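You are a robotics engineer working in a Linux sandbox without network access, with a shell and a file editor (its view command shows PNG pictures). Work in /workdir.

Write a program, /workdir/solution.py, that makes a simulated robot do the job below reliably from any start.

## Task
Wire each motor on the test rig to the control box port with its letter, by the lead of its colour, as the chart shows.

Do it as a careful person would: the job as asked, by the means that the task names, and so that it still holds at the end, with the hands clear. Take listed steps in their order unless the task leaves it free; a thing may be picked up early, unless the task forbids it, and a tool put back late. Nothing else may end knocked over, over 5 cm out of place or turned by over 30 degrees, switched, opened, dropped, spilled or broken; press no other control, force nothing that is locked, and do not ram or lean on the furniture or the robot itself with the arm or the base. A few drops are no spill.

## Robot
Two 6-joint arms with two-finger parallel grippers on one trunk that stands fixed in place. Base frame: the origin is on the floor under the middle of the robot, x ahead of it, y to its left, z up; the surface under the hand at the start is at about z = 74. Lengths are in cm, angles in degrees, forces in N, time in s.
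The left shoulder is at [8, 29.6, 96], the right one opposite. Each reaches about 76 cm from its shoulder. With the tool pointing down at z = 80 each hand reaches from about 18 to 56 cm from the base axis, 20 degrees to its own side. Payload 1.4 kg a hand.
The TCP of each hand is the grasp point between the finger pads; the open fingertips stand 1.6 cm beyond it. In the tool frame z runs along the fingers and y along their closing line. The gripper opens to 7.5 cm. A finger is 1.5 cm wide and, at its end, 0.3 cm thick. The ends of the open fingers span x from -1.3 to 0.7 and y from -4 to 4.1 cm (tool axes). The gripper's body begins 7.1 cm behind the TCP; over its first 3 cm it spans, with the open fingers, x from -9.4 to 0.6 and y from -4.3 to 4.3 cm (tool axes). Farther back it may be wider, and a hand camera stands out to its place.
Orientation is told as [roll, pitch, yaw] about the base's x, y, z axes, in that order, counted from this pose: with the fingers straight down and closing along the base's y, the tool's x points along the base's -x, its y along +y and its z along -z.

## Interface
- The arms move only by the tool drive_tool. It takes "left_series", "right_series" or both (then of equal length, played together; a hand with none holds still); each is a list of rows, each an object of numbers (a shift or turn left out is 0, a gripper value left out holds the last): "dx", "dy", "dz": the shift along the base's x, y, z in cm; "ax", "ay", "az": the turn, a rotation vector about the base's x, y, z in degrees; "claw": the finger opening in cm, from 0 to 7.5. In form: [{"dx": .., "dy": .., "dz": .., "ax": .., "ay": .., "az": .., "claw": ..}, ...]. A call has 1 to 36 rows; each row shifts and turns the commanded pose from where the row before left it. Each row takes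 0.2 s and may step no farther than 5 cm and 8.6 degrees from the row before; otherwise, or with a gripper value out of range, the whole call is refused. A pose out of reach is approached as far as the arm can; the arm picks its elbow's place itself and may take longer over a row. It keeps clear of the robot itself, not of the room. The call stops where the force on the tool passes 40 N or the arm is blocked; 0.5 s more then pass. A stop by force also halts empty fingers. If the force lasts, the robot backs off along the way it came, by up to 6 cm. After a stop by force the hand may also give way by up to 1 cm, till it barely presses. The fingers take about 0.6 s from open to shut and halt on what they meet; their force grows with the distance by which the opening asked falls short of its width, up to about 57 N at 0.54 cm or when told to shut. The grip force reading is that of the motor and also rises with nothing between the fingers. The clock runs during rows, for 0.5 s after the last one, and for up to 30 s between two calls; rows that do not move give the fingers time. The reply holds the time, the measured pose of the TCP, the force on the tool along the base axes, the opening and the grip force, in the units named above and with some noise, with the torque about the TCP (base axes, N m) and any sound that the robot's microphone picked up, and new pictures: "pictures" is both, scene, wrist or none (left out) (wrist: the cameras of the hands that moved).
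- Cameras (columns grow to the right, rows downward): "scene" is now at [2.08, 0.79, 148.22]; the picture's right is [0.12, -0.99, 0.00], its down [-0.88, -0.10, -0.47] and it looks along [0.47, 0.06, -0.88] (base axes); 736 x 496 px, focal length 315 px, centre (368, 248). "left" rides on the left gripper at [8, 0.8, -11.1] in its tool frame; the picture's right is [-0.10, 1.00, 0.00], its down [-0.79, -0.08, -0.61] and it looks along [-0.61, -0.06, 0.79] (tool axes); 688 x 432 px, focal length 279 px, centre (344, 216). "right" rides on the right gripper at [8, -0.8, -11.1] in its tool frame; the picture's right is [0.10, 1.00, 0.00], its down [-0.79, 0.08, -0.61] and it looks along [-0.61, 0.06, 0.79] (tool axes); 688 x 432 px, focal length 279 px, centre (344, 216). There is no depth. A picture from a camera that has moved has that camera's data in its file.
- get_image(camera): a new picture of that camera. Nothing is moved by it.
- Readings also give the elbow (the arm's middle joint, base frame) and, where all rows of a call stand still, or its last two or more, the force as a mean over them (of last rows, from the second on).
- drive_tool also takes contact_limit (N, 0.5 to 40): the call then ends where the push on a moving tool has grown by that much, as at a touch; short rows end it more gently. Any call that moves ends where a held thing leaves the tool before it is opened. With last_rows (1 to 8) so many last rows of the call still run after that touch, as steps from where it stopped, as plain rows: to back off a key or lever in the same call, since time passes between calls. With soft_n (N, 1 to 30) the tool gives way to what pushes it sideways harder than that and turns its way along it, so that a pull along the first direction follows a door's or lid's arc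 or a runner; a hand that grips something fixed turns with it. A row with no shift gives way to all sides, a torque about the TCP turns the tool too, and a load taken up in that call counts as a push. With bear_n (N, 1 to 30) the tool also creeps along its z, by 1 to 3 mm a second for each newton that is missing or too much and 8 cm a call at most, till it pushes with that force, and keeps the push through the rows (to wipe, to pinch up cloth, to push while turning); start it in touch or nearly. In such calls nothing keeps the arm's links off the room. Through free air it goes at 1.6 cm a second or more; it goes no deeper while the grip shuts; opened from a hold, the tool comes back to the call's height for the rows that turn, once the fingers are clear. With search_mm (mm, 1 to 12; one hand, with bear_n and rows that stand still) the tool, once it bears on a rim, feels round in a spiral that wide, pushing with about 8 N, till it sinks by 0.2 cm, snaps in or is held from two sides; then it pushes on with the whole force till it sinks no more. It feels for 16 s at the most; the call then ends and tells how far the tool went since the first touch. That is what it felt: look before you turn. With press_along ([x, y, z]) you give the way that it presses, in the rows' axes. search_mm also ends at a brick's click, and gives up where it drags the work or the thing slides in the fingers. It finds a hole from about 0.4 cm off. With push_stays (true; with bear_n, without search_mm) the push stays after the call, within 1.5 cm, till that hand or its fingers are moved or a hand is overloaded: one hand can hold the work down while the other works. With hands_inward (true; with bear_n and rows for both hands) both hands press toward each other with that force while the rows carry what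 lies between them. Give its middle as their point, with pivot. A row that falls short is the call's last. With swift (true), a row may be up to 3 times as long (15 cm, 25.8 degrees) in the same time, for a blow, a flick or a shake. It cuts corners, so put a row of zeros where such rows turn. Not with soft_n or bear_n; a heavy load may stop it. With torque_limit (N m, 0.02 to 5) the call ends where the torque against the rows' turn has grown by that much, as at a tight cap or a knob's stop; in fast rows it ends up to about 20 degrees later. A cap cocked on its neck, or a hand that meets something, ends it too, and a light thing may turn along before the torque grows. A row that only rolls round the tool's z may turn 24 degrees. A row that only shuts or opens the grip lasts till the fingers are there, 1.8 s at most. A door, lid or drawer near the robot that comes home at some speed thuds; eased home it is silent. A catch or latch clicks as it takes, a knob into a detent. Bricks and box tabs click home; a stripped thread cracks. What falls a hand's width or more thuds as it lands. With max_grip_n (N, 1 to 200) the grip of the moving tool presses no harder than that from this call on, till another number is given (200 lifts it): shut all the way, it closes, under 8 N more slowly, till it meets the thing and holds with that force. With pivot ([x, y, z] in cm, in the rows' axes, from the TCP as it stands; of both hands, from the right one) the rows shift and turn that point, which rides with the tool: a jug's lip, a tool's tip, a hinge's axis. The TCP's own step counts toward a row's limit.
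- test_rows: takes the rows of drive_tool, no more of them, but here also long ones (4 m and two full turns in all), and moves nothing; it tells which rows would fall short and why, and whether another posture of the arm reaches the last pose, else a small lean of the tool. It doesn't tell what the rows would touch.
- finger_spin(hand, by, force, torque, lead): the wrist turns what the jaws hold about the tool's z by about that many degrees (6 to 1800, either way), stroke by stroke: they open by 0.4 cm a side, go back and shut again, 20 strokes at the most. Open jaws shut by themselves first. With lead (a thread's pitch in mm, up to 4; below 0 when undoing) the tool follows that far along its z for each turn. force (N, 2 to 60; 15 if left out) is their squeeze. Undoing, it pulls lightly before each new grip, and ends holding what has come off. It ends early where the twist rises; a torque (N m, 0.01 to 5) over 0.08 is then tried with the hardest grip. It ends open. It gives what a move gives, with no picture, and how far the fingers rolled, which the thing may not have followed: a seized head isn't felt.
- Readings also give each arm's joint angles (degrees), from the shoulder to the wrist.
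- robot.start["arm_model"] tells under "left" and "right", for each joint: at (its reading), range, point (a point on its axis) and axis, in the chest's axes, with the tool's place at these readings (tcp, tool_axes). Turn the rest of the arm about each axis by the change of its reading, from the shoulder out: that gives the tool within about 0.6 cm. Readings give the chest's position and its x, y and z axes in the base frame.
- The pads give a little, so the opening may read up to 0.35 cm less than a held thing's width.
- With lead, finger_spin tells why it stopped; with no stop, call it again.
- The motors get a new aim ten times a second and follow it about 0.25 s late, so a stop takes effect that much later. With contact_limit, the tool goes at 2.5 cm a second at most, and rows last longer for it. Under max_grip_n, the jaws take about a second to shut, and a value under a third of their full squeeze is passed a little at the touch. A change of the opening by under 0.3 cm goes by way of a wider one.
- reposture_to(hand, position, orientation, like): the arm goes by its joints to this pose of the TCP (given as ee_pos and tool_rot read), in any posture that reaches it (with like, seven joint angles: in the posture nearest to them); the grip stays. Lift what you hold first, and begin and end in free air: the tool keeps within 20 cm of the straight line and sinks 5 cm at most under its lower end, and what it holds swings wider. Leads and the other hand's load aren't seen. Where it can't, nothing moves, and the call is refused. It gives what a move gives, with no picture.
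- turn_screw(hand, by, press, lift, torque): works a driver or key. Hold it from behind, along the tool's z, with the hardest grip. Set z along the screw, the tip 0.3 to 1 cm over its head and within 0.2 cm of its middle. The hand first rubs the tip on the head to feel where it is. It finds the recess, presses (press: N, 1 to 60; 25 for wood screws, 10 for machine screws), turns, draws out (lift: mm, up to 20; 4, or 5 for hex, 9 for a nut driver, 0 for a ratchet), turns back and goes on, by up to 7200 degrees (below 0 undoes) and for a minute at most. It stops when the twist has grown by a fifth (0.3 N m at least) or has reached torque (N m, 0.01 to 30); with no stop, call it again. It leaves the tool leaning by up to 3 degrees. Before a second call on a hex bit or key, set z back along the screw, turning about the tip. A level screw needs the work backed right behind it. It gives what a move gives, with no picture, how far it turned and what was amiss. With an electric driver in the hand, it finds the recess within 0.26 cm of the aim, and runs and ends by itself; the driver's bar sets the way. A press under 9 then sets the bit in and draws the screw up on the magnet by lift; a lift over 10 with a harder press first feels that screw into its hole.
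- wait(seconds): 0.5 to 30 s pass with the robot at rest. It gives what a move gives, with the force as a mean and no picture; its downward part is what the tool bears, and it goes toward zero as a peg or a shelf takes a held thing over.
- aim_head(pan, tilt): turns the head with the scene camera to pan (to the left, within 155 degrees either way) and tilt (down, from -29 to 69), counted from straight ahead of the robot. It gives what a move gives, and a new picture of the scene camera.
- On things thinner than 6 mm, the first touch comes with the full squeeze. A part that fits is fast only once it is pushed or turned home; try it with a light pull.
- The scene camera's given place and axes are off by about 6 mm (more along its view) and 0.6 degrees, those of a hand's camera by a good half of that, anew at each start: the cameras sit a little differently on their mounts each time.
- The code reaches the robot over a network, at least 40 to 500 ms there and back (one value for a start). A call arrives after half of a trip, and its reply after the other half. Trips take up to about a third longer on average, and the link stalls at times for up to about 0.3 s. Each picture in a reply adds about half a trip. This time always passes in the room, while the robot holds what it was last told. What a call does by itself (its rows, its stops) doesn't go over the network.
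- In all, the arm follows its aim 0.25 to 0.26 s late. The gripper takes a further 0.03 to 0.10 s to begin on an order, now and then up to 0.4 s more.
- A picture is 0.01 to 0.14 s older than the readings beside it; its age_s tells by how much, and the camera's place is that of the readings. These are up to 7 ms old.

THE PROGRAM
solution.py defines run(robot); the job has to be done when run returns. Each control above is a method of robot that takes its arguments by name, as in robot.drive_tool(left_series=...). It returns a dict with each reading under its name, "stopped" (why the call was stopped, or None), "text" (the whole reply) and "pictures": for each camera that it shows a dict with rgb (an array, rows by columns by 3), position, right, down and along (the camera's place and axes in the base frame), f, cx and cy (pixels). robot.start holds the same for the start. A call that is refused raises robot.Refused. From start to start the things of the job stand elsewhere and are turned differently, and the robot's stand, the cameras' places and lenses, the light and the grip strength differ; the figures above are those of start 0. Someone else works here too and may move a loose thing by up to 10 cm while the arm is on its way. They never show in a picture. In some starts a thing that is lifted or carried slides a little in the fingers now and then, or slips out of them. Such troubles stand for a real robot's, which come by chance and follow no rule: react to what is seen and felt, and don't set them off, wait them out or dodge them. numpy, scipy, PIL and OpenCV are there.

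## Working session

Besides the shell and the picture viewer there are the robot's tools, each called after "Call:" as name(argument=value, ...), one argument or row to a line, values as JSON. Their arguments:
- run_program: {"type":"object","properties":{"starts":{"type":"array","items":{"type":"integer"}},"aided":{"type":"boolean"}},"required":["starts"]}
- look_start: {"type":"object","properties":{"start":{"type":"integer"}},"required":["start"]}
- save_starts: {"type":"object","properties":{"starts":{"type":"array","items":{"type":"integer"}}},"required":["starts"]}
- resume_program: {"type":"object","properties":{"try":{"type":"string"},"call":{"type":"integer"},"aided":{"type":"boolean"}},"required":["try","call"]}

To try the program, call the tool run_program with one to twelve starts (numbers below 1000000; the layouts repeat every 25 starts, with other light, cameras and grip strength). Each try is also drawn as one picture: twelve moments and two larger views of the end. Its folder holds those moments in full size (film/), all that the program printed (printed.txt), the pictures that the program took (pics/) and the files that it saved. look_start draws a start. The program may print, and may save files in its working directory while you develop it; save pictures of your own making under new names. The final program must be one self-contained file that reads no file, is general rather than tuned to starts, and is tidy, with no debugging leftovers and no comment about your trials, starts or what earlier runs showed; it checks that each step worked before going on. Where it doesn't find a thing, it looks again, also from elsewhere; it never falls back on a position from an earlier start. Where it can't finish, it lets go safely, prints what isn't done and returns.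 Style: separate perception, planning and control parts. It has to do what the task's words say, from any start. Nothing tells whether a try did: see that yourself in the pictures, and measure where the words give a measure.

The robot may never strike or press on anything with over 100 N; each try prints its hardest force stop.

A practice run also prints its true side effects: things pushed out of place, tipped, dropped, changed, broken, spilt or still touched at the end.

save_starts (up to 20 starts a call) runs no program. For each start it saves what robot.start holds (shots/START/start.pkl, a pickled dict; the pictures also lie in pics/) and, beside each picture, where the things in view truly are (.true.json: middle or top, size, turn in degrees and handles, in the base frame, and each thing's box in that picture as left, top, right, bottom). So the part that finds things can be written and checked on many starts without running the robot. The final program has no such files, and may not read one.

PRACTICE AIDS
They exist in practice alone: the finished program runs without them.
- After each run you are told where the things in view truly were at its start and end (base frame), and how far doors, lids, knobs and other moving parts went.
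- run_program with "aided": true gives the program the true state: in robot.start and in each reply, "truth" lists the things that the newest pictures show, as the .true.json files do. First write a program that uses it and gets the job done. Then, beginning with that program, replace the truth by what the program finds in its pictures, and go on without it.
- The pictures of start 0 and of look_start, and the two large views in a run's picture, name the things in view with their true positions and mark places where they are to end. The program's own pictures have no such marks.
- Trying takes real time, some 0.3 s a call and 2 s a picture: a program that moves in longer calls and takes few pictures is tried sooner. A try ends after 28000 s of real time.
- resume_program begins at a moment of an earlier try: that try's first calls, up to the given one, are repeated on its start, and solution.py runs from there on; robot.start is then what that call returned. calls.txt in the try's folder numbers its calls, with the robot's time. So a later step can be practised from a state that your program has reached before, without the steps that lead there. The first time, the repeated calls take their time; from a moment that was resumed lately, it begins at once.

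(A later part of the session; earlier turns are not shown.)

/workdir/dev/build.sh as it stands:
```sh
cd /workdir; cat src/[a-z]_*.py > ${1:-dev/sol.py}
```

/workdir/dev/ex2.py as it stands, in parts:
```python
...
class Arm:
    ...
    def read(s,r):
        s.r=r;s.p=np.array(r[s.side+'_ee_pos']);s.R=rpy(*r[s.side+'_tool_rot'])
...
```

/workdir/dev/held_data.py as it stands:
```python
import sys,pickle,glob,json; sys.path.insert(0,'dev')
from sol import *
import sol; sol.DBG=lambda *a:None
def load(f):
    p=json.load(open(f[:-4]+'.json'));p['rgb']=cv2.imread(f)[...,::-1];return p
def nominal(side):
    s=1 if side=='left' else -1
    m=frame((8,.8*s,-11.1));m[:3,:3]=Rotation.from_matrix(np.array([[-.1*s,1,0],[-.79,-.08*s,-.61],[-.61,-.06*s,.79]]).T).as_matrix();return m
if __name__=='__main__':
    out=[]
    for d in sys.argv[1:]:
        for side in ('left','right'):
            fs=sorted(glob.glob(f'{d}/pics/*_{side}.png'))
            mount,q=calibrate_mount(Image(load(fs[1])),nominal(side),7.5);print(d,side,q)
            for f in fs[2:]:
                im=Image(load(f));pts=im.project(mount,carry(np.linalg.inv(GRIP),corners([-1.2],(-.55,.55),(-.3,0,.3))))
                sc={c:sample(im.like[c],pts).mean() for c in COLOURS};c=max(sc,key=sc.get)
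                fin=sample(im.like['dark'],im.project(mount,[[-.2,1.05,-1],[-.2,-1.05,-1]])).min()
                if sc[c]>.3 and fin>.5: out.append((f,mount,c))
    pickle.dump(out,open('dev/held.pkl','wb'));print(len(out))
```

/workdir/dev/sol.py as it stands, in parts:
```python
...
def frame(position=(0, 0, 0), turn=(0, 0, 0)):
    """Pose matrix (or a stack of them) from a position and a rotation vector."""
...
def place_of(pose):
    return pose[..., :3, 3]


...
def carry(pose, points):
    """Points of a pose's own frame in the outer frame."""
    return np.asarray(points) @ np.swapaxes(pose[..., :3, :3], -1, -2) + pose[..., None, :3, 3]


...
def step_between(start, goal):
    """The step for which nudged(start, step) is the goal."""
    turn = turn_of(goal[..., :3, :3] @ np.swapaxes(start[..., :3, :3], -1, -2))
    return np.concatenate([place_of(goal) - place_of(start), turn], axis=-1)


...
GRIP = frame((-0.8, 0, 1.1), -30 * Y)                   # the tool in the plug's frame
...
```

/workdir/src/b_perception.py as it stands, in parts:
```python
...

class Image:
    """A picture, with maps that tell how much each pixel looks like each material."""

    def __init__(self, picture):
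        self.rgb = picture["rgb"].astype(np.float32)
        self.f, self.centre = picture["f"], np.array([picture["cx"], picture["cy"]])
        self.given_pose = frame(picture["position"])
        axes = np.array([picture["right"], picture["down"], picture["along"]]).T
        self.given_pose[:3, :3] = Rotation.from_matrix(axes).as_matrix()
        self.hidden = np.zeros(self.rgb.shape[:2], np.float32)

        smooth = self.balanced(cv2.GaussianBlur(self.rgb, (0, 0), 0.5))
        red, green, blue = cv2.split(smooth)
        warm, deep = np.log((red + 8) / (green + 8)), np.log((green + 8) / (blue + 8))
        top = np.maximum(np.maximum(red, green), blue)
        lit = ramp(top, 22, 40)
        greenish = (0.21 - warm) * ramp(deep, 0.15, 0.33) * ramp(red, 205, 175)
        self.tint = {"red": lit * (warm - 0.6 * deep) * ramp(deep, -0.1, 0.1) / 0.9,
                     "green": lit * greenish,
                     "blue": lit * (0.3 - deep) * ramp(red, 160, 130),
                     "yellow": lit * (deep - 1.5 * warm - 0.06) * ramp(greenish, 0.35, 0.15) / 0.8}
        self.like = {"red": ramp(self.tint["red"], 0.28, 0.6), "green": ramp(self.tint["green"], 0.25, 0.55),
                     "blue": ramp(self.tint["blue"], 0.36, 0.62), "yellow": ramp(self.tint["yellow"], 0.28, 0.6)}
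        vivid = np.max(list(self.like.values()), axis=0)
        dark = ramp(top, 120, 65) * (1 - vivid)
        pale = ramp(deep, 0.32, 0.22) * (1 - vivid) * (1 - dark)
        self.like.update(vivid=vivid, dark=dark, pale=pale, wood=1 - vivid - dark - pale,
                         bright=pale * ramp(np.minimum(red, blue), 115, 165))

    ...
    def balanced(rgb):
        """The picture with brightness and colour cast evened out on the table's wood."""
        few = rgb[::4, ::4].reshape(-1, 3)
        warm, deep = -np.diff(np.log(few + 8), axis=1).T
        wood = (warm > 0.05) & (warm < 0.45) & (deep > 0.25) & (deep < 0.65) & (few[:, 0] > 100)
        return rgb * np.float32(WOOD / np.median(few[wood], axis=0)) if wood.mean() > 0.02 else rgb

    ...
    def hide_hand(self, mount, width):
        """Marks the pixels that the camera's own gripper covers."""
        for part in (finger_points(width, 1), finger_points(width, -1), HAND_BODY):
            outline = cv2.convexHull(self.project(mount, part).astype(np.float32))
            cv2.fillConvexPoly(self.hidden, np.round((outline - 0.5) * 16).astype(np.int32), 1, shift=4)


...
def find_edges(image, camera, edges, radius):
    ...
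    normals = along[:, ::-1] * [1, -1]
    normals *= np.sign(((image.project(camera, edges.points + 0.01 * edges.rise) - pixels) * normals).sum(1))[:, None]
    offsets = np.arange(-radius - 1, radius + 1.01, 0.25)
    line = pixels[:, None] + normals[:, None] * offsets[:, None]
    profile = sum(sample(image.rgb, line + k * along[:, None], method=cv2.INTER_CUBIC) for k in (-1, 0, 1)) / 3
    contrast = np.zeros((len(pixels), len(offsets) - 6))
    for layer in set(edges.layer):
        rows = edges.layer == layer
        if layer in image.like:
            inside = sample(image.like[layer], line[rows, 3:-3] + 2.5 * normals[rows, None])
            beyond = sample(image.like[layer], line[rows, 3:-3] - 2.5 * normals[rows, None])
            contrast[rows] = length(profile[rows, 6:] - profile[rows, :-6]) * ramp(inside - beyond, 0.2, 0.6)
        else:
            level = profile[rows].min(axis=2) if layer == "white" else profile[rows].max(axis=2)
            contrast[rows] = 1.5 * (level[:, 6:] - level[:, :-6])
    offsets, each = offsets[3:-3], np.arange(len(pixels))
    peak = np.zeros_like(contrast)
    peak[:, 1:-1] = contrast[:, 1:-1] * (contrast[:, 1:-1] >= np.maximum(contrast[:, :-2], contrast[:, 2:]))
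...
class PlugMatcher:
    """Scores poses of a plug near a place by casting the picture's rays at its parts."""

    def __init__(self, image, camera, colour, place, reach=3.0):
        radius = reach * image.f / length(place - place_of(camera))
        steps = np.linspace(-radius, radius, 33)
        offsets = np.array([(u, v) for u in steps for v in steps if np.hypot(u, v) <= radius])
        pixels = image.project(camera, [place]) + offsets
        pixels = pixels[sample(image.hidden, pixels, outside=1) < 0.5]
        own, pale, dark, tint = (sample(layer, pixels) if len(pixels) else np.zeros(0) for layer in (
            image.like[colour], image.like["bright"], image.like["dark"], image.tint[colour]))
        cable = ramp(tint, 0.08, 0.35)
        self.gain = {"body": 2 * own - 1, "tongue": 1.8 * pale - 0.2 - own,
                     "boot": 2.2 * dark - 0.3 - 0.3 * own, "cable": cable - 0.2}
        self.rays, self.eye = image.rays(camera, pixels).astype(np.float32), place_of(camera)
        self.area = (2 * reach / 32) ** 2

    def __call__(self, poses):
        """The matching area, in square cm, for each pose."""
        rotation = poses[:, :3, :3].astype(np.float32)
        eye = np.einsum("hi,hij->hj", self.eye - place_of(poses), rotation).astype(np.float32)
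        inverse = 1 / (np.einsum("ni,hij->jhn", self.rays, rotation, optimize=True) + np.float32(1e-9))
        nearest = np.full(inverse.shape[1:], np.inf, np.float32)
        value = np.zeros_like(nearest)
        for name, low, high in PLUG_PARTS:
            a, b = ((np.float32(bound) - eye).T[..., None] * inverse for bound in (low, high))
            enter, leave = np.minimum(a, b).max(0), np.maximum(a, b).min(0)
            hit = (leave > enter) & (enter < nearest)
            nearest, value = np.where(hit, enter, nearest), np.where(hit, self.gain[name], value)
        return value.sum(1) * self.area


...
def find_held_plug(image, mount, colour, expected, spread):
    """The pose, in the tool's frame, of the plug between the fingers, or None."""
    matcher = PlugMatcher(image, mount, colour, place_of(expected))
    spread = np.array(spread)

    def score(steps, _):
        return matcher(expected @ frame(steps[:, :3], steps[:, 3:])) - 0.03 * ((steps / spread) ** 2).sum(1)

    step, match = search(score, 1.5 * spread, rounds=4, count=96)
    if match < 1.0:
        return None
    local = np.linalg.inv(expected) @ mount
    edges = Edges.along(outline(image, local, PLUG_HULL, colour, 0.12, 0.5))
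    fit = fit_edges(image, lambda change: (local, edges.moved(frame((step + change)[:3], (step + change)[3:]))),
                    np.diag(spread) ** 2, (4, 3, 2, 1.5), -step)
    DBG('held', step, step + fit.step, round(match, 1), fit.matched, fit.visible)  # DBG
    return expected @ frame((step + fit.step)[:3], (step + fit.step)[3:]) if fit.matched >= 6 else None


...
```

View /workdir/v/a.png

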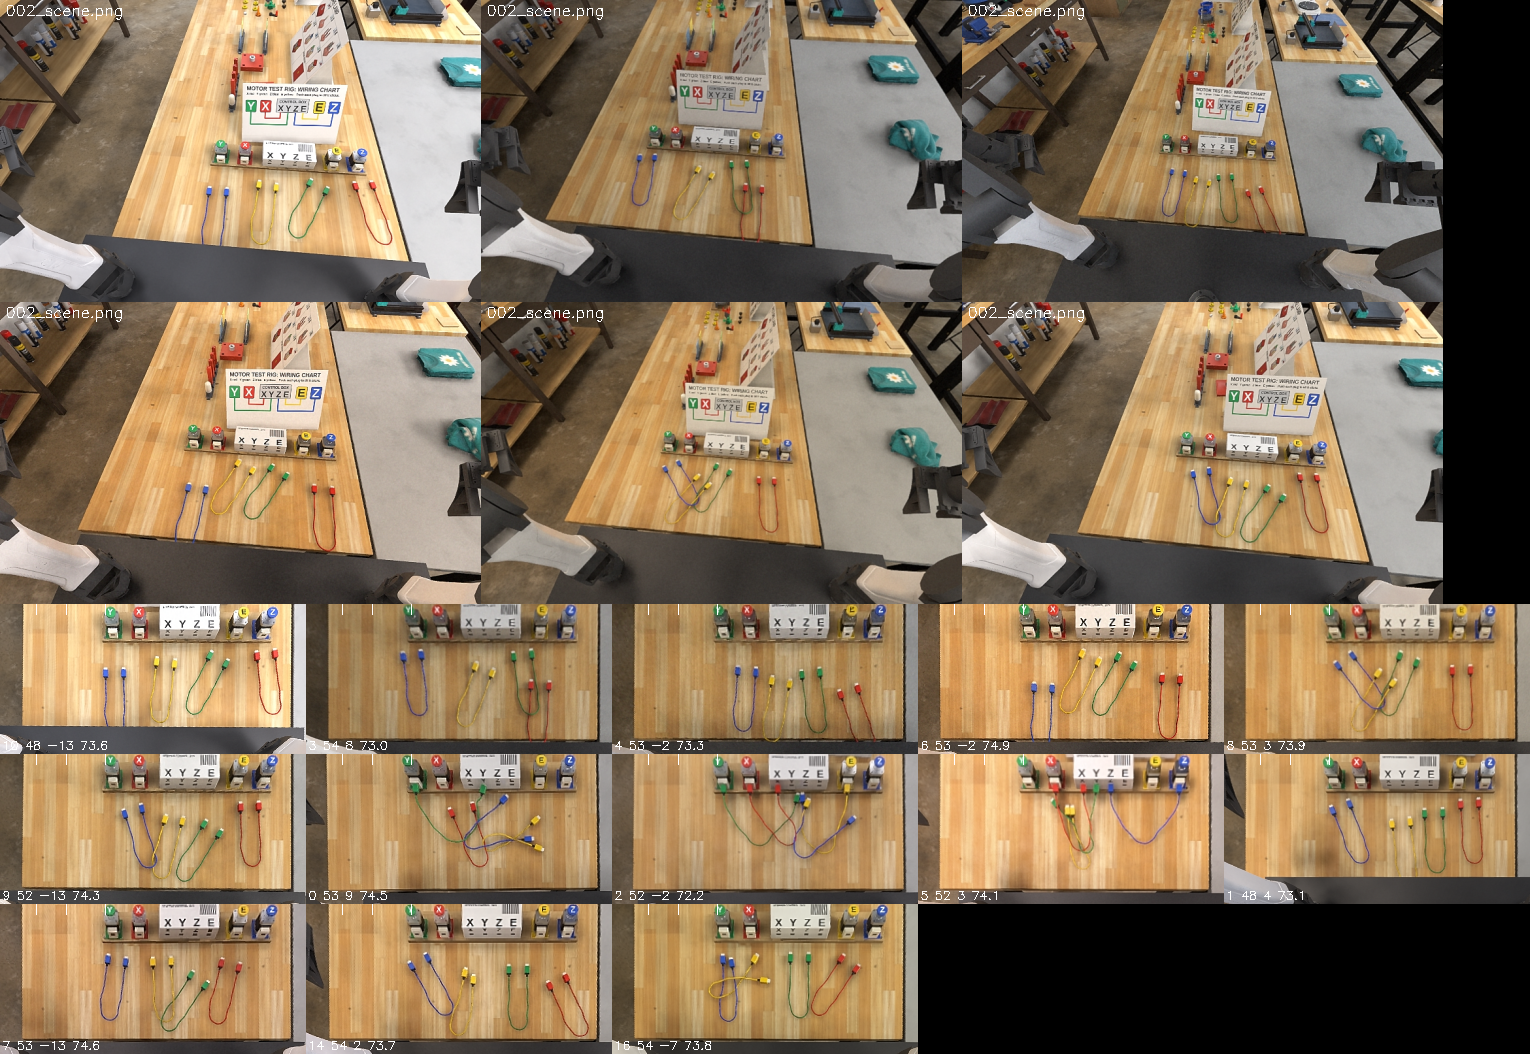

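```bash
cd /workdir && python3 - <<'EOF'
import re
p='src/b_perception.py';s=open(p).read()
s=s.replace('''class Image:
    """A picture''','''# Mixes of red, green and blue that tell each colour from greys, even under a glossy highlight.
CHROMA = {"red": (1, -1.2, 0), "green": (-1, 1, 0), "blue": (-1, 0, 1), "yellow": (0, 1, -1.05)}


class Image:
    """A picture''')
s=s.replace('''        self.rgb = picture["rgb"].astype(np.float32)
''','''        self.rgb = self.balanced(picture["rgb"].astype(np.float32))
''')
s=s.replace('''        smooth = self.balanced(cv2.GaussianBlur(self.rgb, (0, 0), 0.5))
        red, green, blue = cv2.split(smooth)
''','''        red, green, blue = cv2.split(cv2.GaussianBlur(self.rgb, (0, 0), 0.5))
''')
s=s.replace('''        if layer in image.like:
            inside''','''        if layer in CHROMA:
            level = profile[rows] @ CHROMA[layer]
            contrast[rows] = 1.5 * (level[:, 6:] - level[:, :-6])
        elif layer in image.like:
            inside''')
s=s.replace('''        self.gain = {"body": 2 * own - 1, "tongue"''','''        self.gain = {"body": 2 * own - 1, "top": (2 - gloss) * own - 1 + gloss, "tongue"''')
s=s.replace('''    def __init__(self, image, camera, colour, place, reach=3.0):
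''','''    def __init__(self, image, camera, colour, place, reach=3.0, gloss=0.0):
        """With `gloss` near 1, the upper face may lack its colour."""
''')
s=s.replace('''            enter, leave = np.minimum(a, b).max(0), np.maximum(a, b).min(0)
            hit = (leave > enter) & (enter < nearest)
            nearest, value = np.where(hit, enter, nearest), np.where(hit, self.gain[name], value)
''','''            entries = np.minimum(a, b)
            enter, leave = entries.max(0), np.maximum(a, b).min(0)
            hit = (leave > enter) & (enter < nearest)
            gain = np.where(entries[2] == enter, self.gain["top"], self.gain[name]) if name == "body" else self.gain[name]
            nearest, value = np.where(hit, enter, nearest), np.where(hit, gain, value)
''')
s=s.replace('''    matcher = PlugMatcher(image, mount, colour, place_of(expected))
''','''    matcher = PlugMatcher(image, mount, colour, place_of(expected), reach=2.2, gloss=0.85)
''')
open(p,'w').write(s)
EOF
sh dev/build.sh; cat > dev/t8.py <<'EOF'
from held_data import *
from t4 import draw
D=pickle.load(open('dev/held.pkl','rb'));T=[];last=None
for i,(f,mount,c) in enumerate(D):
    im=Image(load(f));im.hide_hand(mount,1.62);exp=np.linalg.inv(GRIP)@frame((-.1,0,-.08))
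    h=find_held_plug(im,mount,c,exp,(0.25,0.05,0.15,0.7,2,1))
    s=step_between(np.eye(4),GRIP@h) if h is not None else np.full(6,np.nan)
    tip=carry(GRIP@h,[[2,0,0]])[0] if h is not None else s[:3]
    key=(f.split('/')[1],f[-8:],c)
    if key!=last: print('\n',i,c[0],end=': ')
    last=key
    print(f'{s[0]:.2f},{s[4]:.0f},{tip[2]+.45*(tip[0]-2):.2f}',end=' | ')
EOF
python3 dev/t8.py | cut -c1-230
```

```text
 0 g: -0.12,1,-0.21 | -0.20,1,-0.22 | -0.18,-1,-0.16 | -0.25,-0,-0.17 | 0.06,2,-0.11 | 0.03,1,-0.06 | 0.03,1,-0.05 | 0.16,3,-0.13 | 0.03,2,-0.10 | -0.18,-3,-0.03 | -0.02,1,-0.09 | -0.38,-4,-0.01 | 0.00,1,-0.03 | 
 13 b: -1.31,1,-1.01 | -1.44,1,-1.00 | -0.05,0,-0.18 | -0.28,1,-0.45 | 
 17 r: -0.77,3,-0.62 | -0.83,-1,-0.54 | 
 19 y: -0.56,-0,-0.35 | -0.44,-0,-0.28 | -0.46,-1,-0.27 | -0.51,-2,-0.23 | -0.47,-0,-0.29 | 
 24 g: -0.13,-1,-0.11 | -0.21,0,-0.14 | -0.16,-1,-0.11 | 
 27 b: -0.45,1,-0.55 | -0.75,-2,-0.41 | -0.38,-2,-0.08 | -0.37,-2,-0.11 | -0.41,-2,-0.09 | -0.36,-2,-0.10 | -0.39,-1,-0.11 | -0.29,-2,-0.09 | -0.36,-2,-0.09 | -0.33,-2,-0.10 | -0.30,-2,-0.09 | -0.34,-2,-0.11 | -0.31,-2,-0.08 | -0.
 43 r: 0.01,2,-0.17 | -0.03,0,-0.10 | 
 45 y: -0.04,1,-0.14 | 
 46 r: -0.13,0,-0.10 | -0.09,1,-0.08 | -0.11,0,-0.05 | 
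 49 y: -0.33,0,-0.20 | -0.33,-0,-0.20 | -0.32,0,-0.21 | -0.31,1,-0.24 | -0.30,1,-0.23 | -0.33,1,-0.23 | -0.32,-0,-0.20 | -0.32,1,-0.24 | -0.32,1,-0.23 | -0.31,1,-0.23 | -0.30,1,-0.23 | -0.35,1,-0.23 | -0.31,1,-0.23 | -0.34,1,-0.22
 73 y: -0.12,0,-0.08 | -0.10,-0,-0.07 | -0.16,-1,-0.04 | 
 76 g: -0.36,-0,-0.24 | -0.14,1,-0.23 | -0.23,0,-0.19 | -0.27,-1,-0.16 | -0.30,1,-0.17 | -0.30,1,-0.16 | -0.33,-0,-0.13 | 
 83 b: -0.18,-1,-0.07 | -0.14,-0,-0.12 | -0.16,0,-0.15 | 
 86 y: -0.12,1,-0.26 | -0.22,-0,-0.18 | -0.22,-2,-0.14 | 
 89 r: -0.05,-0,-0.01 | -0.33,1,-0.28 | 
 91 g: -0.08,-0,-0.02 | 0.01,1,-0.03 | 0.08,0,-0.01 | 0.04,-0,0.02 | 0.02,-0,0.02 | 0.05,0,-0.00 | 0.01,-1,0.05 | 0.01,-1,0.04 | 
 99 b: -0.42,1,-0.51 | -0.11,-1,-0.11 | -0.28,-0,-0.18 | -0.09,1,-0.19 | -0.18,1,-0.20 | -0.21,1,-0.17 | 
 105 r: -0.21,2,-0.23 | -0.17,0,-0.16 | -0.17,1,-0.15 | -0.18,1,-0.16 | -0.15,1,-0.17 | -0.26,-2,-0.02 | -0.21,-0,-0.06 | 
 112 y: 0.02,-0,-0.04 | 0.03,-0,-0.04 | -0.04,-1,0.03 | 0.02,-1,0.01 | -0.46,1,-0.31 | -0.54,-1,-0.25 | -0.55,-1,-0.24 | -0.49,0,-0.30 | -0.49,0,-0.29 | -0.50,0,-0.29 | -0.49,0,-0.29 | -0.52,-0,-0.27 | -0.55,-2,-0.23 | -0.49,0,-0.
 130 r: -1.21,-2,-1.03 | nan,nan,nan | 
 132 b: -1.11,-0,-1.10 | -1.17,-2,-1.04 | 
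 134 y: -0.37,3,-0.74 | -0.48,-0,-0.49 | nan,nan,nan | 
 137 b: nan,nan,nan | 
 138 r: 0.07,-0,0.12 | 0.38,4,0.05 | 0.32,3,0.07 | 0.34,3,0.07 | 0.31,3,0.08 | 0.37,4,0.07 | 0.36,3,0.10 | 0.35,3,0.07 | 0.37,4,0.06 | 0.38,4,0.06 | 0.35,3,0.11 | 0.35,3,0.07 | 0.37,4,0.07 | 0.36,4,0.07 | 
 152 g: -0.04,1,-0.19 | -0.16,1,-0.19 | -0.21,-0,-0.12 | -0.20,0,-0.13 | -0.19,0,-0.15 | -0.18,1,-0.16 | 
 158 r: 0.01,0,-0.05 | -0.11,-0,-0.04 | -0.11,1,-0.10 | -0.09,1,-0.09 | -0.16,-2,0.00 | -0.19,1,-0.18 | -0.22,0,-0.17 | -0.35,-1,-0.10 | 
 166 b: -0.28,0,-0.22 | -0.24,1,-0.23 | -0.23,1,-0.24 | -0.48,-0,-0.29 | -0.52,0,-0.29 | -0.54,0,-0.28 | -0.51,0,-0.28 | -0.54,0,-0.29 | -0.52,-0,-0.28 | 
 175 b: 0.07,0,0.04 | 0.04,-0,0.05 | 0.03,-0,0.05 | 0.07,1,-0.02 | -0.01,-0,0.03 | 0.00,-0,0.03 | -0.01,-1,0.04 | 0.05,0,0.01 | 
```

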